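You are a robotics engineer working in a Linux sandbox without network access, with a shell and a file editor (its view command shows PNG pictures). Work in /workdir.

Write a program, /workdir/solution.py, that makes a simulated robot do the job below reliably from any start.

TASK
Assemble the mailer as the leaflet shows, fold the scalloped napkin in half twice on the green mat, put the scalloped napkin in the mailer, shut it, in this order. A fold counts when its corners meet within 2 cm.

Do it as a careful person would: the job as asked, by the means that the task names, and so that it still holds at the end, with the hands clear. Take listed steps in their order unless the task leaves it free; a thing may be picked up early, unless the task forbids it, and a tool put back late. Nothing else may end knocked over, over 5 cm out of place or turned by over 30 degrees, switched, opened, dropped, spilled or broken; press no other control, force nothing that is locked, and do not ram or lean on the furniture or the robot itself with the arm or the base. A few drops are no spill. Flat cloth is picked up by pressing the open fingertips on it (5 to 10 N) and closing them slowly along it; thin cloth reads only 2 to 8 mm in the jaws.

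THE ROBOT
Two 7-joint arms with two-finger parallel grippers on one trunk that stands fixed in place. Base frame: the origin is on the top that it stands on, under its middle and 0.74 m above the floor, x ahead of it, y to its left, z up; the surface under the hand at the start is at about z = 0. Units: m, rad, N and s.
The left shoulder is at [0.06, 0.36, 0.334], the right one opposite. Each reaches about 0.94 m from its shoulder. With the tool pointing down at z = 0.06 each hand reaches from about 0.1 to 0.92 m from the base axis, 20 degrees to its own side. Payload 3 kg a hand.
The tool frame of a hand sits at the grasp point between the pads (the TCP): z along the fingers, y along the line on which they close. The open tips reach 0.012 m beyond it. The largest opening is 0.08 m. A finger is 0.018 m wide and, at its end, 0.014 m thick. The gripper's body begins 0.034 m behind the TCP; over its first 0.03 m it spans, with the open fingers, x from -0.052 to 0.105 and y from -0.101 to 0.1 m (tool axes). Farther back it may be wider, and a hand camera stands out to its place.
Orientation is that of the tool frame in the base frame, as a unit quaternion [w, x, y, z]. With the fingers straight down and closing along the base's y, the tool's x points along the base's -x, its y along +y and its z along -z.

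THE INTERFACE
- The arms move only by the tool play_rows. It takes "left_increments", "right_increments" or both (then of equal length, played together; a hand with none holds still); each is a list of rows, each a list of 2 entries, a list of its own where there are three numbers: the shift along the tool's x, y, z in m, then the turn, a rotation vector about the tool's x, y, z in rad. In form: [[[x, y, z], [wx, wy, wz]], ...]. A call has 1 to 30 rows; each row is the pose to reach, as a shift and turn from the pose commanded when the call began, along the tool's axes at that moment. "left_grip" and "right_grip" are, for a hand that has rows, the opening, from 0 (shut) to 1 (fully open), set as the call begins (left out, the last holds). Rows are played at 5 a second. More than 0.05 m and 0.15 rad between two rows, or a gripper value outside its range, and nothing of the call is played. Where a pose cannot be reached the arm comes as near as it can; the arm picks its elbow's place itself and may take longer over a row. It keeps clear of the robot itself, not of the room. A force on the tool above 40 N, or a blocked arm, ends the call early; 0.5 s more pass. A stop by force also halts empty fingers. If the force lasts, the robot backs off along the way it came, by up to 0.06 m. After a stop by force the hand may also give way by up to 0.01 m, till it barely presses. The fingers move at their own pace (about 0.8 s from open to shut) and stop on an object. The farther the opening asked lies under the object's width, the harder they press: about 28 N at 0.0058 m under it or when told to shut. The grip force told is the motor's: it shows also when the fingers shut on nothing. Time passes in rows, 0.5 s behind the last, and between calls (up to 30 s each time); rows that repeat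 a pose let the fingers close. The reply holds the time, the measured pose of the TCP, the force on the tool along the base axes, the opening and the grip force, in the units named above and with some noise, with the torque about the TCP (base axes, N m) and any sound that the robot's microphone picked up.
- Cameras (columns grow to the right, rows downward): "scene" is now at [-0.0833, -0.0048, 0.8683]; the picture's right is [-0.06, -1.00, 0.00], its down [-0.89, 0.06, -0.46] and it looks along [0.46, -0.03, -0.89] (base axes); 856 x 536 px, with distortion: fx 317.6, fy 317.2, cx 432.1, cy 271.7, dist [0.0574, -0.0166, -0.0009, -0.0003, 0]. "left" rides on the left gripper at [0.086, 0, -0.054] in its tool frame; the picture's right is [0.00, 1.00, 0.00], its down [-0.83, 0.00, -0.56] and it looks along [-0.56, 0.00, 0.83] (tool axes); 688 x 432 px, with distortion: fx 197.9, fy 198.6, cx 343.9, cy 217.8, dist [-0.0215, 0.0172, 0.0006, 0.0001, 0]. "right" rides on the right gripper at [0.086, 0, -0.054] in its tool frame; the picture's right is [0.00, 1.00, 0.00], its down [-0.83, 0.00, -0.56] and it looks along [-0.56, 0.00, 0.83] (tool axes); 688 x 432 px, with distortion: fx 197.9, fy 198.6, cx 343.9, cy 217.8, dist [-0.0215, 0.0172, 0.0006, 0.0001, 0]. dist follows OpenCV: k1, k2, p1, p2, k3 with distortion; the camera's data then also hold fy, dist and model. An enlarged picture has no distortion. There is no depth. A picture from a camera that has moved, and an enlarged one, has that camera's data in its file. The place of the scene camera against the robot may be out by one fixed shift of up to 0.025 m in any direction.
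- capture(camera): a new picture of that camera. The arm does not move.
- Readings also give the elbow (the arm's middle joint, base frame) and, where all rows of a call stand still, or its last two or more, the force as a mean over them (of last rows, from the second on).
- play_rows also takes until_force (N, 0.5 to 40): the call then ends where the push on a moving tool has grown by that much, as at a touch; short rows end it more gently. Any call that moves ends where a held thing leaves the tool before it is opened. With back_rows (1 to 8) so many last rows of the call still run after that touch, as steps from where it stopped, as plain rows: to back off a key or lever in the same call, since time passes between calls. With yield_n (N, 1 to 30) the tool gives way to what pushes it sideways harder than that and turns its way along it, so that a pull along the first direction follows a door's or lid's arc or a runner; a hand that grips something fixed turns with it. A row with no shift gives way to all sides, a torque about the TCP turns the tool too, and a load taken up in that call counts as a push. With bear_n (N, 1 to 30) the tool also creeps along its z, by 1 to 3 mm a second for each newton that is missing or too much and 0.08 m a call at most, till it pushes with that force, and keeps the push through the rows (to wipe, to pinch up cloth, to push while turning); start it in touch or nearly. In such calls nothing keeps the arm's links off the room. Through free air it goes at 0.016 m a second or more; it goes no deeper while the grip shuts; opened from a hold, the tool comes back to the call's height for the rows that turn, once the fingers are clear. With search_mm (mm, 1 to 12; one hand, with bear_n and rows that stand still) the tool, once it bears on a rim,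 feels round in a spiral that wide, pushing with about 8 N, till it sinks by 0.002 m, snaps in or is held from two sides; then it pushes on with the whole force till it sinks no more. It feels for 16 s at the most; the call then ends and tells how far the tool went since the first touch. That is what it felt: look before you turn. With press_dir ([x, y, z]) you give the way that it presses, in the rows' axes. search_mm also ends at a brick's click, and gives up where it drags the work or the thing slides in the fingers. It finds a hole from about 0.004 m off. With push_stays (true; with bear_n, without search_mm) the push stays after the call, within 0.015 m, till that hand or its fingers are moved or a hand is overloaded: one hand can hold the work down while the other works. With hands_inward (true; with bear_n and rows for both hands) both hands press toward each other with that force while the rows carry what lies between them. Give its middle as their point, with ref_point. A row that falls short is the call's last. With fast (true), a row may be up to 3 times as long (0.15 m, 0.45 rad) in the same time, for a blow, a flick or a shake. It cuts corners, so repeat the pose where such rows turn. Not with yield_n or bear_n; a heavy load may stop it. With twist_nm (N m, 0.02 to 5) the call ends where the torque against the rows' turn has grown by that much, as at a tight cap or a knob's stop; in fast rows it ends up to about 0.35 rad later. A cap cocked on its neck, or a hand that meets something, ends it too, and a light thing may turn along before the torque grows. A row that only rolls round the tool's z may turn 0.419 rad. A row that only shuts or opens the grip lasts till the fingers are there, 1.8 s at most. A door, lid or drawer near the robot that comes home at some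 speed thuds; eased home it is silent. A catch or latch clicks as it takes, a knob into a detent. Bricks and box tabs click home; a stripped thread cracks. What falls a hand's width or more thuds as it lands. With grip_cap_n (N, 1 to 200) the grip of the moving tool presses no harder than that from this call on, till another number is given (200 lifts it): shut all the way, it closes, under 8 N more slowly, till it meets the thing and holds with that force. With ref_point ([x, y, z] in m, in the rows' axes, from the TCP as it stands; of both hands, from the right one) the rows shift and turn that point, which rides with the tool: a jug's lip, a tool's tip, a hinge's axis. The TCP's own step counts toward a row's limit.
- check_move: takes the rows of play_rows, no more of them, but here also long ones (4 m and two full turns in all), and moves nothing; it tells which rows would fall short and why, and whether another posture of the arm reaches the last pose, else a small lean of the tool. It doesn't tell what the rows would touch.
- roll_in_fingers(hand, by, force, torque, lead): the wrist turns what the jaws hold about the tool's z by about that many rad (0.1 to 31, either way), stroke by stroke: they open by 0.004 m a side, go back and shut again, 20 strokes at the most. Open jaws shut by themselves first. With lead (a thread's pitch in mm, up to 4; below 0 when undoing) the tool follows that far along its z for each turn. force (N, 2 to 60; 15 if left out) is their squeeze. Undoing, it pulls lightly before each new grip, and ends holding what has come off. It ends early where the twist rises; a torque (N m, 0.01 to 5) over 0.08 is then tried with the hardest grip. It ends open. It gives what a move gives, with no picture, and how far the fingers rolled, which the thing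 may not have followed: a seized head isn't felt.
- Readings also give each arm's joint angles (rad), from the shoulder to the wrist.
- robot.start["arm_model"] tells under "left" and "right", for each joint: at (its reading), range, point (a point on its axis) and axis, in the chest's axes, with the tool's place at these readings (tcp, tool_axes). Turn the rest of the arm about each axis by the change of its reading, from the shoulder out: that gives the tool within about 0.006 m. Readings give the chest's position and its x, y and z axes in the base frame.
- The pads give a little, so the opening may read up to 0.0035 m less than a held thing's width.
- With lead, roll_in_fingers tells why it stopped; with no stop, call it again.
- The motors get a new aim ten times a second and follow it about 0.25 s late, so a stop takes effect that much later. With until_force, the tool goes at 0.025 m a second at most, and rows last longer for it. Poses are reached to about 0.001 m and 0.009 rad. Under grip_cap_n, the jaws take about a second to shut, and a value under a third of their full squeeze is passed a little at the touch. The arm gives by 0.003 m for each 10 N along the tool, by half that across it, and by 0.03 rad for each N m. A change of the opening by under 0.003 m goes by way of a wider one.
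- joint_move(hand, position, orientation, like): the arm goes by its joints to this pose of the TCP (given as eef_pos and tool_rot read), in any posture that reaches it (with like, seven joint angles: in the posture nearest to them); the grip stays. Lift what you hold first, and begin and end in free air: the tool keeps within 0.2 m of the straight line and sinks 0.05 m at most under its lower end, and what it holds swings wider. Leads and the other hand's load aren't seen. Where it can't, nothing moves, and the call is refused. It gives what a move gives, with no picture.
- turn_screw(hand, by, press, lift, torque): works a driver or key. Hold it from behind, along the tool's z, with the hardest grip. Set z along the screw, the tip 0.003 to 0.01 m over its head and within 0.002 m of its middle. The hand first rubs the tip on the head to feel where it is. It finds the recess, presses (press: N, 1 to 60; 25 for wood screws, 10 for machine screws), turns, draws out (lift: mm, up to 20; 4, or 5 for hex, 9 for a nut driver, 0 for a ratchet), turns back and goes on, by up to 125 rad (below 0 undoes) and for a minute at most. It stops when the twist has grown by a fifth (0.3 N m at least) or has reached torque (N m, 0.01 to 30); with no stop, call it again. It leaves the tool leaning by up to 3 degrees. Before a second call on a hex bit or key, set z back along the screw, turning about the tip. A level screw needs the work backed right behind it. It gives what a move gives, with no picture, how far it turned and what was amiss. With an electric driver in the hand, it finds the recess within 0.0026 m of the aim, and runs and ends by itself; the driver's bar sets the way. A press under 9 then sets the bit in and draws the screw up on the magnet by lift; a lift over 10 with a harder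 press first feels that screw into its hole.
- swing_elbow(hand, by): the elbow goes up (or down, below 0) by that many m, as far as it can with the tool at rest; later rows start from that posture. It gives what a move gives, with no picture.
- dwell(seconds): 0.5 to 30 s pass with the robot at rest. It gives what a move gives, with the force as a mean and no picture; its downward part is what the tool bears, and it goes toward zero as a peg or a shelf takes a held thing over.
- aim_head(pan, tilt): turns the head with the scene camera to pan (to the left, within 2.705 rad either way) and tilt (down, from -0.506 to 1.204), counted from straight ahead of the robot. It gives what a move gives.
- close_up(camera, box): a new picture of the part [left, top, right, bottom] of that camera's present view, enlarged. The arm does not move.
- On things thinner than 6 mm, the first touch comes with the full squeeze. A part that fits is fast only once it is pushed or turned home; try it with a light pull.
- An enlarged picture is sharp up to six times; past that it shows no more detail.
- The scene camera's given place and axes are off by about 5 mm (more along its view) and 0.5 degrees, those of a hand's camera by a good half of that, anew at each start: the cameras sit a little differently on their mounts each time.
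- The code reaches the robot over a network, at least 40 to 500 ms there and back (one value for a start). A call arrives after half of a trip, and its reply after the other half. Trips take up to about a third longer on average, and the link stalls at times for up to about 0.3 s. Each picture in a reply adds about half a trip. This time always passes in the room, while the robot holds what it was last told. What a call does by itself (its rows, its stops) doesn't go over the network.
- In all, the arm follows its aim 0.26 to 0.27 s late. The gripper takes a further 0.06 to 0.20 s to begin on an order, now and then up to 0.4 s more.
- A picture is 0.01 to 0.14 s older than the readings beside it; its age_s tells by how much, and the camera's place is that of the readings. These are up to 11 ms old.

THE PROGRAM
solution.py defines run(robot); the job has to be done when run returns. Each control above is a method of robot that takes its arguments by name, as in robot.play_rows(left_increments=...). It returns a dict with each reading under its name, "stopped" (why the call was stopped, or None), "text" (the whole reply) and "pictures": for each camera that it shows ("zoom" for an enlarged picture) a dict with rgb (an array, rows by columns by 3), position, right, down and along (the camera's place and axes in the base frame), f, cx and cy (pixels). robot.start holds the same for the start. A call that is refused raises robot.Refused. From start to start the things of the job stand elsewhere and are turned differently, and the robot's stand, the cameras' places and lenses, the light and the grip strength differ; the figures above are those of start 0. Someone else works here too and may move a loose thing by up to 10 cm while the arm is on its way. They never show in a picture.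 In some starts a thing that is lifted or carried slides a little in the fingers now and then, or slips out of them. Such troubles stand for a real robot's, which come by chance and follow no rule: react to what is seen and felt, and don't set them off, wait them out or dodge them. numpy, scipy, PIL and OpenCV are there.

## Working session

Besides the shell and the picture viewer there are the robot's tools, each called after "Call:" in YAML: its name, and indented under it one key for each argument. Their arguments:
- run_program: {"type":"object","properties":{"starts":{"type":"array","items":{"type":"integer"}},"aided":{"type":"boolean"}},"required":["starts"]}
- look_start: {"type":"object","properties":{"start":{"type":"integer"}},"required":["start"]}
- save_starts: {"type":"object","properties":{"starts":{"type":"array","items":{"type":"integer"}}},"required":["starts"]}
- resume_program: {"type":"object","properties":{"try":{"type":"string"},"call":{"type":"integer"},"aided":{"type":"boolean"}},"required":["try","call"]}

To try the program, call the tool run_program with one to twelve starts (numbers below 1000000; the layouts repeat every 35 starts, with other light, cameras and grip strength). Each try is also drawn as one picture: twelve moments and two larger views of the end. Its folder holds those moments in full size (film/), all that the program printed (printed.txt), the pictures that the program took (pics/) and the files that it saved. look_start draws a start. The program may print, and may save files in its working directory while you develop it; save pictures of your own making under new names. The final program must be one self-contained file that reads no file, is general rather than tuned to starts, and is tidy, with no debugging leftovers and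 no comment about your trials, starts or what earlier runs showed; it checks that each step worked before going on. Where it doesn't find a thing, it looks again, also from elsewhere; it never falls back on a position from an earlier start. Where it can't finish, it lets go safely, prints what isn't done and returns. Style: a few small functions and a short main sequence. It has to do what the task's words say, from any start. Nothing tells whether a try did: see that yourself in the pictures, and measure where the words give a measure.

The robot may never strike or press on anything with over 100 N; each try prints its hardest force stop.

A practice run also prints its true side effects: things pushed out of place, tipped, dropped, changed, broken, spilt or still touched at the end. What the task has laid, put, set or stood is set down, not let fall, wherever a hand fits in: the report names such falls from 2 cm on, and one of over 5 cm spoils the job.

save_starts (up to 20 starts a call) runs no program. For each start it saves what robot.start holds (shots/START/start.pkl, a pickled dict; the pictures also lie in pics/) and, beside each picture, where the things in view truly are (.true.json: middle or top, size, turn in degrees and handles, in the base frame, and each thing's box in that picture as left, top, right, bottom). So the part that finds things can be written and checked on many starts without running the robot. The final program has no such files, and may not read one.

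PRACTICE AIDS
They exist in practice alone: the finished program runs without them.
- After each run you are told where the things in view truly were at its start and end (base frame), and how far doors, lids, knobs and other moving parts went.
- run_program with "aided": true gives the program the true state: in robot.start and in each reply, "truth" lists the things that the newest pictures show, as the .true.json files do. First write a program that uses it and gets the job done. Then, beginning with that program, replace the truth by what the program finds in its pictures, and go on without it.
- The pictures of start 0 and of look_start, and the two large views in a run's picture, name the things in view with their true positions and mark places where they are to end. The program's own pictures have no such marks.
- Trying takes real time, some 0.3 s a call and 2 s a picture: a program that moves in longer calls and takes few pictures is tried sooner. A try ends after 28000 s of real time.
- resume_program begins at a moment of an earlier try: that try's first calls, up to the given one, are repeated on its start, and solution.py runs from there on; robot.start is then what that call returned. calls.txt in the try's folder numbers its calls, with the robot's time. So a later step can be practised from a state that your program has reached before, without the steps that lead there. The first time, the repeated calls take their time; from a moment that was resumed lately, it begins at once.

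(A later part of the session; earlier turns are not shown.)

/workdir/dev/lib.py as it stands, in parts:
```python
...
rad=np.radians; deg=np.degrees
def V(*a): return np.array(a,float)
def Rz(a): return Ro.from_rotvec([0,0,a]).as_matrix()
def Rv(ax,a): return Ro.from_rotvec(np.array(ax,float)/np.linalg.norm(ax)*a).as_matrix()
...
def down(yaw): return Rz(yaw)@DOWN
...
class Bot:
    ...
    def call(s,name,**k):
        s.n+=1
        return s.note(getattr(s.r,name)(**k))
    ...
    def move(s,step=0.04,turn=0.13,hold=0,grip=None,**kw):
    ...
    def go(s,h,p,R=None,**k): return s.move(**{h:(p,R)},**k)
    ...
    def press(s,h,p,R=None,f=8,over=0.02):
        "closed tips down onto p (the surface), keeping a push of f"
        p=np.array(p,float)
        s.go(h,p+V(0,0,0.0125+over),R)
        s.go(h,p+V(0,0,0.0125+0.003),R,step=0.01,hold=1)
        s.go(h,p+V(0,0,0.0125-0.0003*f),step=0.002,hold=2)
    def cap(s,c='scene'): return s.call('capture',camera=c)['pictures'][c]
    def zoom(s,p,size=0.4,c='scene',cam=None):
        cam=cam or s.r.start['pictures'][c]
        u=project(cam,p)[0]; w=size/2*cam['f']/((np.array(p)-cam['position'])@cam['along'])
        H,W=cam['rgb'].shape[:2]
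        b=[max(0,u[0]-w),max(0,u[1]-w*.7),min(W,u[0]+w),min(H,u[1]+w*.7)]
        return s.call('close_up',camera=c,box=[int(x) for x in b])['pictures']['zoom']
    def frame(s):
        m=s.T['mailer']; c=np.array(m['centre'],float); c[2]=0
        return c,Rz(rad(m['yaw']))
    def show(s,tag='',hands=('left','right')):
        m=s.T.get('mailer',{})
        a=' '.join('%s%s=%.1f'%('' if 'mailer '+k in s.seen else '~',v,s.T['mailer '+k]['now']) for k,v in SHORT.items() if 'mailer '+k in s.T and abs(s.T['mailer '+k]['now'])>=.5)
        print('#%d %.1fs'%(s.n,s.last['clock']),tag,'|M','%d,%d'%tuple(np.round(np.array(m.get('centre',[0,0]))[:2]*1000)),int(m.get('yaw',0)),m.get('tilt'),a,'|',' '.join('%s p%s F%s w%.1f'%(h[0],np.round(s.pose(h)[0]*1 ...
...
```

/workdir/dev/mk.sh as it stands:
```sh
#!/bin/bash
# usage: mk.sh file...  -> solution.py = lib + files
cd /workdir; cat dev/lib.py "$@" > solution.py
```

Call:
run_program:
  starts: [12]
  aided: true

```text
start 12: the program ran to its end; ended at 56 s after 35 calls; force stops 1, the hardest at 40 N; side effects: post box is still touched; picture: runs/021_start12/film.png
truly, at the start (base frame, m): mailer middle [0.408, -0.252, 0.002], turned 174.0 degrees; scalloped napkin middle [0.366, 0.179, 0.003], its own corners [[0.237, 0.301, 0.004], [0.243, 0.056, 0.004], [0.49, 0.061, 0.004], [0.484, 0.305, 0.004]], 100% lying open; green mat top [0.37, 0.18, 0.003], turned -90.0 degrees; mailer inside top [0.408, -0.256, 0.003], turned 174.0 degrees; mailer leaflet middle [0.639, 0.206, 0.133], turned -88.0 degrees; mailer left outer wall middle [0.53, -0.265, 0.002], turned to 0.0 degrees (shut 90.0, open 0.0); mailer back wall middle [0.396, -0.362, 0.002], turned to -0.0 degrees (shut 90.0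, open 0.0); mailer left wall top middle [0.557, -0.269, 0.002], turned to 0.0 degrees (shut 90.0, open 0.0); mailer front wall middle [0.421, -0.142, 0.002], turned to 0.0 degrees (shut 90.0, open 0.0); mailer left back ear middle [0.529, -0.375, 0.002], turned to 0.0 degrees (shut 90.0, open 0.0); mailer left inner wall middle [0.584, -0.271, 0.002], turned to 0.0 degrees (shut 90.0, open 0.0); mailer left front ear middle [0.553, -0.158, 0.002], turned to -0.0 degrees (shut 90.0, open 0.0); mailer right outer wall middle [0.287, -0.238, 0.002], turned to 0.0 degrees (shut 90.0, open 0.0); mailer right wall top middle [0.259, -0.235, 0.002], turned to 0.0 degrees (shut 90.0, open 0.0); mailer right back ear middle [0.263, -0.346, 0.002], turned to 0.0 degrees (shut 90.0, open 0.0); mailer right front ear middle [0.287, -0.128, 0.002], turned to -0.0 degrees (shut 90.0, open 0.0)
truly, at the end (base frame, m): mailer middle [0.407, -0.261, 0.002], turned 174.0 degrees; scalloped napkin middle [0.366, 0.179, 0.003], its own corners [[0.237, 0.301, 0.004], [0.243, 0.056, 0.004], [0.49, 0.061, 0.004], [0.484, 0.305, 0.004]], 100% lying open; green mat top [0.37, 0.18, 0.003], turned -90.0 degrees; mailer inside top [0.407, -0.265, 0.003], turned 174.0 degrees; mailer back wall middle [0.396, -0.371, 0.002], turned to 0.0 degrees (shut 90.0, open 0.0); mailer front wall middle [0.418, -0.152, 0.002], turned to 0.1 degrees (shut 90.0, open 0.0); mailer left outer wall middle [0.529, -0.274, 0.002], turned to 0.0 degrees (shut 90.0, open 0.0); mailer right outer wall middle [0.285, -0.249, 0.002], turned to 0.0 degrees (shut 90.0, open 0.0); mailer left back ear middle [0.529, -0.384, 0.002], turned to 0.0 degrees (shut 90.0, open 0.0); mailer right back ear middle [0.263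, -0.356, 0.002], turned to 0.0 degrees (shut 90.0, open 0.0); mailer left front ear middle [0.551, -0.166, 0.002], turned to -0.0 degrees (shut 90.0, open 0.0); mailer right front ear middle [0.285, -0.139, 0.002], turned to -0.0 degrees (shut 90.0, open 0.0); mailer lid middle [0.384, -0.48, 0.002], turned to -0.0 degrees (shut 90.0, open 0.0); mailer left wall top middle [0.556, -0.277, 0.002], turned to -0.0 degrees (shut 90.0, open 0.0); mailer right wall top middle [0.258, -0.246, 0.002], turned to -0.0 degrees (shut 90.0, open 0.0); mailer left inner wall middle [0.583, -0.28, 0.002], turned to -0.0 degrees (shut 90.0, open 0.0)
truly, parts that move: mailer left outer wall turns from 90 (shut) to 0 (open) degrees: 0 at the start, 0 to 0 on the way, 0 at the end; mailer back wall turns from 90 (shut) to 0 (open) degrees: -0 at the start, -0 to 0.4 on the way, 0 at the end; mailer left wall top turns from 90 (shut) to 0 (open) degrees: 0 at the start, 0 to 0 on the way, -0 at the end; mailer front wall turns from 90 (shut) to 0 (open) degrees: 0 at the start, 0 to 3.1 on the way, 0.1 at the end; mailer left back ear turns from 90 (shut) to 0 (open) degrees: 0 at the start, 0 to 0 on the way, 0 at the end; mailer left inner wall turns from 90 (shut) to 0 (open) degrees: 0 at the start, 0 to 0 on the way, -0 at the end; mailer left front ear turns from 90 (shut) to 0 (open) degrees: -0 at the start, -0 to -0 on the way, -0 at the end; mailer right outer wall turns from 90 (shut) to 0 (open) degrees: 0 at the start, 0 to 0 on the way, 0 at the end
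#4 8.4s hold |M 408,-252 174 0  | l p[427.6 -92.7 299.3] F[-0.9  0.   0.1] w80.1 r p[ 400.9 -321.6   15.3] F[-1.  -1.  10.9] w79.8
#7 15.6s edge |M 408,-253 174 0  | l p[ 424.4 -110.4   13. ] F[ 0.5  5.2 -0.1] w80.1
[0.06, 0.03, -0.09]
3.1 [1.5] 3.1 F[ 4.7 -0.8] [2.9] 3.1 F[ 5.3 -1.5] [4.3] 3.1 F[ 4.6 -0.9] [5.8] 3.1 F[ 4.5 -0.9] [7.2] 3.1 F[ 5.4 -1.9] [8.7] 3.1 F[ 4.6 -1.8]
   #18 stopped in row 3 (left hand): the force on the tool passed its limit at 40 N (the readings are from after the stop); the commanded pose is now the measured one
#18 31.1s edge |M 408,-253 174 0 F=0.7 | l p[ 424.  -110.7   12.4] F[1.6 0.2 0.1] w80.1
[0.01, 0.01, 0.06]
0.7 [1.4] 0.7 F[ 0.6 -0.1] [2.8] 0.7 F[0.  0.4] [4.2] 0.7 F[ 0.2 -0.1] [5.6] 0.7 F[-0.6  0.4] [6.9] 0.7 F[0.6 0.3] [8.4] 0.7 F[-0.2 -0.1]
#29 47.8s edge |M 408,-257 174 0 F=0.5 | l p[ 424.4 -115.    12.3] F[-0.1  3.   3.1] w80.0
[0.02, -0.17, 0.17]
#30 49.7s gait |M 407,-261 174 0  | l p[ 423.7 -116.5   15.6] F[0.6 0.5 1.7] w80.1
#31 51.2s w |M 407,-261 174 0  | l p[ 423.8 -116.6   15.7] F[-1.   1.2 -1.1] w80.0
#32 52.8s w |M 407,-261 174 0  | l p[ 423.8 -116.7   15.7] F[0.1 0.9 0.1] w80.1
#33 54.2s w |M 407,-261 174 0  | l p[ 423.8 -116.7   15.7] F[-0.5  1.7 -0.2] w80.1
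```

```bash
cd /workdir
cat > dev/e7.py <<'E'
def run(robot):
    b=Bot(robot)
    c,M=b.frame(); M=Rz(rad(173.6)); W=lambda x,y,z:c+M@V(x,y,z); Z=V(0,0,1)
    u=-M[:,1]; yaw=np.arctan2(u[1],u[0]); e=np.cross(Z,u)
    Rl=down(yaw-np.pi); Rr=down(yaw-np.pi/2)
    b.move(right=(W(0,0.035,0.1),Rr),left=(W(0,-0.18,0.30),Rl),grip={'left':0.04,'right':0.08})
    b.press('right',W(0,0.035,0.003),f=20); b.show('hold')
    F=lambda:b.T['mailer front wall']['now']
    S=0.0533; L=0.047
    def pose(P1,P2,beta,ov=0):
        "P1,P2: (advance,height) of the leading faces, ov up from the tip"
        (i1,h1),(i2,h2)=P1,P2
        R=Rv(Z,(i1-i2)/S)@Rv(u,(h1-h2)/S)@Rv(e,rad(beta))@Rl
        P=o+Z*((h1+h2)/2+abs(h1-h2)*0.125)-u*(i1+i2)/2
        return P-R@V(-0.0085,0,0.0124-ov),R
    o=W(0.0,-0.134,0)
    p,R=pose((-0.004,0),(-0.007,0),0)
    b.go('left',p+Z*0.02,R); b.go('left',p-Z*0.0002,R,step=0.005,hold=1); b.show('down',['left'])
    b.go('left',p-Z*0.0002,R,hold=9,bear_n=4,press_dir=(R.T@-u).tolist()); b.show('edge',['left']); print(b.last['left_torque'])
    o=o-u*((b.cmd['left'][0]-p)@-u-0.004+0.0006*0)
    print('edge at',M.T@(o-c))
    a=0.0013
    b.move(left=[pose((a,0),(-0.003,0),0)],hold=2); b.show('load',['left'])
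    b.move(left=[pose((a+0.0002,0.003),(-0.003,0),0),pose((a+0.0006,0.0065),(-0.003,0),0)],hold=2); b.show('lift',['left'])
    b.move(left=[pose((a+0.0006,0.0065),(i,0),0) for i in(0,a+0.0006)]+[pose((-0.001,0.0065),(a+0.0008,0),0)],hold=2); b.show('swap',['left']); print(b.last['left_torque'])
    b.move(left=[pose((-0.001,0),(a+0.0008,0),0),pose((a+0.0006,0),(a+0.0006,0),0)],hold=2); b.show('level',['left'])
    b.zoom(W(0,-0.1,0.03),0.4)
    if F()<2: return
    def arc(t,beta,ov=0.006):
        P=(L*(1-np.cos(rad(t)))+a,L*np.sin(rad(t))); return pose(P,P,beta,ov)
    for t,beta in((12,10),(18,20),(24,30),(35,30),(50,30),(70,30)):
        b.move(left=[arc(t,beta)],turn=0.06,step=0.005,hold=2); b.show('arc%d'%t)
        if t in(35,70):
            p,R=b.cmd['left']
            b.zoom(W(0,-0.1,0.03),0.4)
    b.go('left',p+u*0.04,step=0.005); b.show('off',['left'])
    for i in (1,3,10):
        b.call('dwell',seconds=i); b.show('wait',[])
E
dev/mk.sh dev/e7.py
```

```text
(no output)
```

Call:
run_program:
  starts: [12]
  aided: true

```text
start 12: the program ran to its end; ended at 24 s after 12 calls; force stops 0; side effects: post box is still touched; post box front is still touched; post box back is still touched; picture: runs/022_start12/film.png
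truly, at the start (base frame, m): mailer middle [0.408, -0.252, 0.002], turned 174.0 degrees; scalloped napkin middle [0.366, 0.179, 0.003], its own corners [[0.237, 0.301, 0.004], [0.243, 0.056, 0.004], [0.49, 0.061, 0.004], [0.484, 0.305, 0.004]], 100% lying open; green mat top [0.37, 0.18, 0.003], turned -90.0 degrees; mailer inside top [0.408, -0.256, 0.003], turned 174.0 degrees; mailer leaflet middle [0.639, 0.206, 0.133], turned -88.0 degrees; mailer left outer wall middle [0.53, -0.265, 0.002], turned to 0.0 degrees (shut 90.0, open 0.0); mailer back wall middle [0.396, -0.362, 0.002], turned to -0.0 degrees (shut 90.0, open 0.0); mailer left wall top middle [0.557, -0.269, 0.002], turned to 0.0 degrees (shut 90.0, open 0.0); mailer front wall middle [0.421, -0.142, 0.002], turned to 0.0 degrees (shut 90.0, open 0.0); mailer left back ear middle [0.529, -0.375, 0.002], turned to 0.0 degrees (shut 90.0, open 0.0); mailer left inner wall middle [0.584, -0.271, 0.002], turned to 0.0 degrees (shut 90.0, open 0.0); mailer left front ear middle [0.553, -0.158, 0.002], turned to -0.0 degrees (shut 90.0, open 0.0); mailer right outer wall middle [0.287, -0.238, 0.002], turned to 0.0 degrees (shut 90.0, open 0.0); mailer right wall top middle [0.259, -0.235, 0.002], turned to 0.0 degrees (shut 90.0, open 0.0); mailer right back ear middle [0.263, -0.346, 0.002], turned to 0.0 degrees (shut 90.0, open 0.0); mailer right front ear middle [0.287, -0.128, 0.002], turned to -0.0 degrees (shut 90.0, open 0.0)
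truly, at the end (base frame, m): mailer middle [0.409, -0.253, 0.002], turned 173.0 degrees; scalloped napkin middle [0.366, 0.179, 0.003], its own corners [[0.237, 0.301, 0.004], [0.243, 0.056, 0.004], [0.49, 0.061, 0.004], [0.484, 0.305, 0.004]], 100% lying open; green mat top [0.37, 0.18, 0.003], turned -90.0 degrees; mailer inside top [0.409, -0.257, 0.003], turned 173.0 degrees; mailer front wall middle [0.422, -0.144, 0.002], turned to 0.0 degrees (shut 90.0, open 0.0); mailer back wall middle [0.397, -0.363, 0.002], turned to 0.0 degrees (shut 90.0, open 0.0); mailer right outer wall middle [0.288, -0.239, 0.002], turned to 0.0 degrees (shut 90.0, open 0.0); mailer left outer wall middle [0.531, -0.267, 0.002], turned to 0.0 degrees (shut 90.0, open 0.0); mailer right front ear middle [0.289, -0.129, 0.002], turned to 0.0 degrees (shut 90.0, open 0.0); mailer left front ear middle [0.555, -0.16, 0.002], turned to 0.0 degrees (shut 90.0, open 0.0); mailer right back ear middle [0.264, -0.346, 0.002], turned to 0.0 degrees (shut 90.0, open 0.0); mailer left back ear middle [0.53, -0.377, 0.002], turned to 0.0 degrees (shut 90.0, open 0.0); mailer right wall top middle [0.26, -0.236, 0.002], turned to -0.0 degrees (shut 90.0, open 0.0); mailer left wall top middle [0.558, -0.27, 0.002], turned to -0.0 degrees (shut 90.0, open 0.0); mailer right inner wall middle [0.234, -0.233, 0.002], turned to -0.0 degrees (shut 90.0, open 0.0); mailer left inner wall middle [0.585, -0.273, 0.002], turned to -0.0 degrees (shut 90.0, open 0.0)
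truly, parts that move: mailer left outer wall turns from 90 (shut) to 0 (open) degrees: 0 at the start, 0 to 0 on the way, 0 at the end; mailer back wall turns from 90 (shut) to 0 (open) degrees: -0 at the start, -0 to -0 on the way, 0 at the end; mailer left wall top turns from 90 (shut) to 0 (open) degrees: 0 at the start, 0 to 0 on the way, -0 at the end; mailer front wall turns from 90 (shut) to 0 (open) degrees: 0 at the start, 0 to 8.3 on the way, 0 at the end; mailer left back ear turns from 90 (shut) to 0 (open) degrees: 0 at the start, 0 to 0 on the way, 0 at the end; mailer left inner wall turns from 90 (shut) to 0 (open) degrees: 0 at the start, 0 to 0 on the way, -0 at the end; mailer left front ear turns from 90 (shut) to 0 (open) degrees: -0 at the start, -0 to -0 on the way, 0 at the end; mailer right outer wall turns from 90 (shut) to 0 (open) degrees: 0 at the start, 0 to 0 on the way, 0 at the end
#4 8.6s hold |M 408,-252 174 0  | l p[429.7 -72.9 299.6] F[ 0.5  0.4 -0.1] w40.1 r p[ 404.5 -286.7   15.2] F[-5.3 -1.6 17.8] w79.9
#6 13.2s down |M 408,-252 174 0  | l p[ 423.6 -104.8   12.3] F[0.3 0.8 0.7] w40.1
#7 16.2s edge |M 408,-252 174 0  | l p[ 423.1 -108.3   12.3] F[-0.1  4.6  3.2] w40.1
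[-0.01, -0.06, -0.08]
edge at [-0.     -0.1345  0.    ]
#8 17.7s load |M 409,-253 174 0  | l p[ 423.3 -108.2   12.3] F[0.4 5.6 2.8] w40.1
#9 19.4s lift |M 409,-253 173 0 F=8.3 | l p[ 425.3 -108.9   16.3] F[-3.1  8.1  4.6] w39.9
#10 21.4s swap |M 409,-253 173 0  | l p[ 426.7 -109.8   16.6] F[0.6 7.5 1.5] w40.0
[0.11, -0.05, 0.2]
#11 23.2s level |M 409,-253 173 0  | l p[ 424.9 -110.7   12.4] F[1.1 6.9 2.6] w40.0
```

```bash
cd /workdir; cat > dev/e7.py <<'E'
def run(robot):
    b=Bot(robot)
    c,M=b.frame(); M=Rz(rad(173.6)); W=lambda x,y,z:c+M@V(x,y,z); Z=V(0,0,1)
    u=-M[:,1]; yaw=np.arctan2(u[1],u[0]); e=np.cross(Z,u)
    Rl=down(yaw-np.pi); Rr=Rv(e,rad(-5.5))@down(yaw-np.pi/2)
    b.move(right=(W(0,0.04,0.1),Rr),left=(W(0,-0.18,0.30),Rl),grip=0.08)
    b.press('right',W(0,0.04,0.003+0.0533*np.sin(rad(5.5))),f=16); b.show('hold')
    F=lambda:b.T['mailer front wall']['now']
    S=0.0933; L=0.047
    def pose(P1,P2,beta,ov=0):
        "P1,P2: (advance,height) of the leading faces, ov up from the tip"
        (i1,h1),(i2,h2)=P1,P2
        R=Rv(Z,(i1-i2)/S)@Rv(u,(h1-h2)/S)@Rv(e,rad(beta))@Rl
        P=o+Z*((h1+h2)/2+abs(h1-h2)*0.07)-u*(i1+i2)/2
        return P-R@V(-0.0085,0,0.0124-ov),R
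    o=W(0.0,-0.134,0)
    p,R=pose((-0.004,0),(-0.008,0),0)
    b.go('left',p+Z*0.02,R); b.go('left',p-Z*0.0002,R,step=0.005,hold=1); b.show('down',['left'])
    b.go('left',p-Z*0.0002,R,hold=9,bear_n=4,press_dir=(R.T@-u).tolist()); b.show('edge',['left']); print(b.last['left_torque'])
    o=o-u*((b.cmd['left'][0]-p)@-u-0.004)
    a=0.0013; H=0.015
    b.move(left=[pose((a,0),(-0.004,0),0)],hold=2); b.show('load',['left'])
    b.move(left=[pose((a+0.0005*t,H*t),(-0.004,0),0) for t in(.33,.67,1)],hold=2); b.show('lift',['left'])
    a+=0.0005
    b.move(left=[pose((a,H),(i,0),0) for i in(-0.001,a)]+[pose((-0.002,H),(a+0.0005,0),0)],hold=2); b.show('swap',['left']); print(b.last['left_torque'])
    b.zoom(W(0,-0.1,0.03),0.4)
    b.move(left=[pose((-0.002,0),(a+0.0005,0),0),pose((a,0),(a,0),0)],hold=2,turn=0.06); b.show('level',['left'])
    if F()<.5: return
    # hinge now about 12 mm up
    def arc(t,beta,ov=0.009):
        P=(L*(1-np.cos(rad(t)))+a,0.012+L*np.sin(rad(t))); return pose(P,P,beta,ov)
    b.move(left=[pose((a,H),(a,H),be,(H-0.017*np.sin(rad(be)))/np.cos(rad(be))) for be in (8,16,24,32)],hold=2); b.show('lean',['left'])
    for t,beta in((10,35),(18,35),(26,35),(35,35),(50,35),(70,35)):
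        b.move(left=[arc(t,beta,0.007)],turn=0.06,step=0.005,hold=2); b.show('arc%d'%t)
        if t in(35,70):
            p,R=b.cmd['left']
            b.zoom(W(0,-0.1,0.03),0.4)
    b.go('left',p+u*0.04,step=0.005); b.show('off',['left'])
    for i in (1,3,10):
        b.call('dwell',seconds=i); b.show('wait',[])
E
dev/mk.sh dev/e7.py
```

```text
(no output)
```

Call:
run_program:
  starts: [12]
  aided: true

```text
start 12: the program ran to its end; ended at 25 s after 12 calls; force stops 0; side effects: post box is still touched; post box front is still touched; post box back is still touched; picture: runs/023_start12/film.png
truly, at the start (base frame, m): mailer middle [0.408, -0.252, 0.002], turned 174.0 degrees; scalloped napkin middle [0.366, 0.179, 0.003], its own corners [[0.237, 0.301, 0.004], [0.243, 0.056, 0.004], [0.49, 0.061, 0.004], [0.484, 0.305, 0.004]], 100% lying open; green mat top [0.37, 0.18, 0.003], turned -90.0 degrees; mailer inside top [0.408, -0.256, 0.003], turned 174.0 degrees; mailer leaflet middle [0.639, 0.206, 0.133], turned -88.0 degrees; mailer left outer wall middle [0.53, -0.265, 0.002], turned to 0.0 degrees (shut 90.0, open 0.0); mailer back wall middle [0.396, -0.362, 0.002], turned to -0.0 degrees (shut 90.0, open 0.0); mailer left wall top middle [0.557, -0.269, 0.002], turned to 0.0 degrees (shut 90.0, open 0.0); mailer front wall middle [0.421, -0.142, 0.002], turned to 0.0 degrees (shut 90.0, open 0.0); mailer left back ear middle [0.529, -0.375, 0.002], turned to 0.0 degrees (shut 90.0, open 0.0); mailer left inner wall middle [0.584, -0.271, 0.002], turned to 0.0 degrees (shut 90.0, open 0.0); mailer left front ear middle [0.553, -0.158, 0.002], turned to -0.0 degrees (shut 90.0, open 0.0); mailer right outer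 wall middle [0.287, -0.238, 0.002], turned to 0.0 degrees (shut 90.0, open 0.0); mailer right wall top middle [0.259, -0.235, 0.002], turned to 0.0 degrees (shut 90.0, open 0.0); mailer right back ear middle [0.263, -0.346, 0.002], turned to 0.0 degrees (shut 90.0, open 0.0); mailer right front ear middle [0.287, -0.128, 0.002], turned to -0.0 degrees (shut 90.0, open 0.0)
truly, at the end (base frame, m): mailer middle [0.409, -0.255, 0.002], turned 173.0 degrees; scalloped napkin middle [0.366, 0.179, 0.003], its own corners [[0.237, 0.301, 0.004], [0.243, 0.056, 0.004], [0.49, 0.061, 0.004], [0.484, 0.305, 0.004]], 100% lying open; green mat top [0.37, 0.18, 0.003], turned -90.0 degrees; mailer inside top [0.408, -0.259, 0.003], turned 173.0 degrees; mailer front wall middle [0.422, -0.145, 0.002], turned to -0.0 degrees (shut 90.0, open 0.0); mailer back wall middle [0.396, -0.365, 0.002], turned to 0.1 degrees (shut 90.0, open 0.0); mailer right outer wall middle [0.287, -0.241, 0.002], turned to 0.2 degrees (shut 90.0, open 0.0); mailer left outer wall middle [0.53, -0.269, 0.002], turned to 0.2 degrees (shut 90.0, open 0.0); mailer right front ear middle [0.288, -0.131, 0.002], turned to -0.0 degrees (shut 90.0, open 0.0); mailer left front ear middle [0.554, -0.162, 0.002], turned to -0.0 degrees (shut 90.0, open 0.0); mailer right back ear middle [0.263, -0.348, 0.002], turned to 0.0 degrees (shut 90.0, open 0.0); mailer left back ear middle [0.529, -0.379, 0.002], turned to 0.0 degrees (shut 90.0, open 0.0); mailer right wall top middle [0.26, -0.237, 0.002], turned to -0.0 degrees (shut 90.0, open 0.0); mailer left wall top middle [0.557, -0.272, 0.002], turned to -0.0 degrees (shut 90.0, open 0.0); mailer lid middle [0.383, -0.473, 0.002], turned to -0.0 degrees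 (shut 90.0, open 0.0); mailer right inner wall middle [0.233, -0.234, 0.002], turned to -0.0 degrees (shut 90.0, open 0.0)
truly, parts that move: mailer left outer wall turns from 90 (shut) to 0 (open) degrees: 0 at the start, 0 to 0.2 on the way, 0.2 at the end; mailer back wall turns from 90 (shut) to 0 (open) degrees: -0 at the start, -0 to 4.2 on the way, 0.1 at the end; mailer left wall top turns from 90 (shut) to 0 (open) degrees: 0 at the start, 0 to 0 on the way, -0 at the end; mailer front wall turns from 90 (shut) to 0 (open) degrees: 0 at the start, 0 to 0.4 on the way, -0 at the end; mailer left back ear turns from 90 (shut) to 0 (open) degrees: 0 at the start, 0 to 0 on the way, 0 at the end; mailer left inner wall turns from 90 (shut) to 0 (open) degrees: 0 at the start, 0 to 0 on the way, -0 at the end; mailer left front ear turns from 90 (shut) to 0 (open) degrees: -0 at the start, -0 to -0 on the way, -0 at the end; mailer right outer wall turns from 90 (shut) to 0 (open) degrees: 0 at the start, 0 to 0.3 on the way, 0.2 at the end
#4 8.4s hold |M 408,-252 174 0  | l p[429.8 -73.  299.7] F[-0.2  0.3 -0.3] w80.1 r p[ 404.1 -292.    18.9] F[ 0.5  1.3 10. ] w79.5
#6 12.9s down |M 408,-252 174 0  | l p[ 423.8 -104.3   12.3] F[-0.6  0.9  0.9] w80.1
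#7 15.9s edge |M 408,-252 174 0  | l p[ 423.6 -108.3   12.3] F[-0.4  5.1  2. ] w80.1
[0.04, -0.06, -0.14]
#8 17.6s load |M 408,-254 174 0  | l p[ 423.1 -108.9   12.4] F[0.4 5.2 0.9] w80.1
#9 19.6s lift |M 408,-254 174 4 B=4.2 | l p[ 425.6 -109.8   20.8] F[-0.7  4.8  0.8] w80.1
#10 21.6s swap |M 408,-254 174 0  | l p[ 426.2 -110.8   20.7] F[0.7 5.6 1.8] w80.0
[0.07, -0.07, 0.22]
#12 24.3s level |M 409,-255 173 0  | l p[ 424.2 -112.5   12.5] F[0.1 6.6 2.3] w80.1
```

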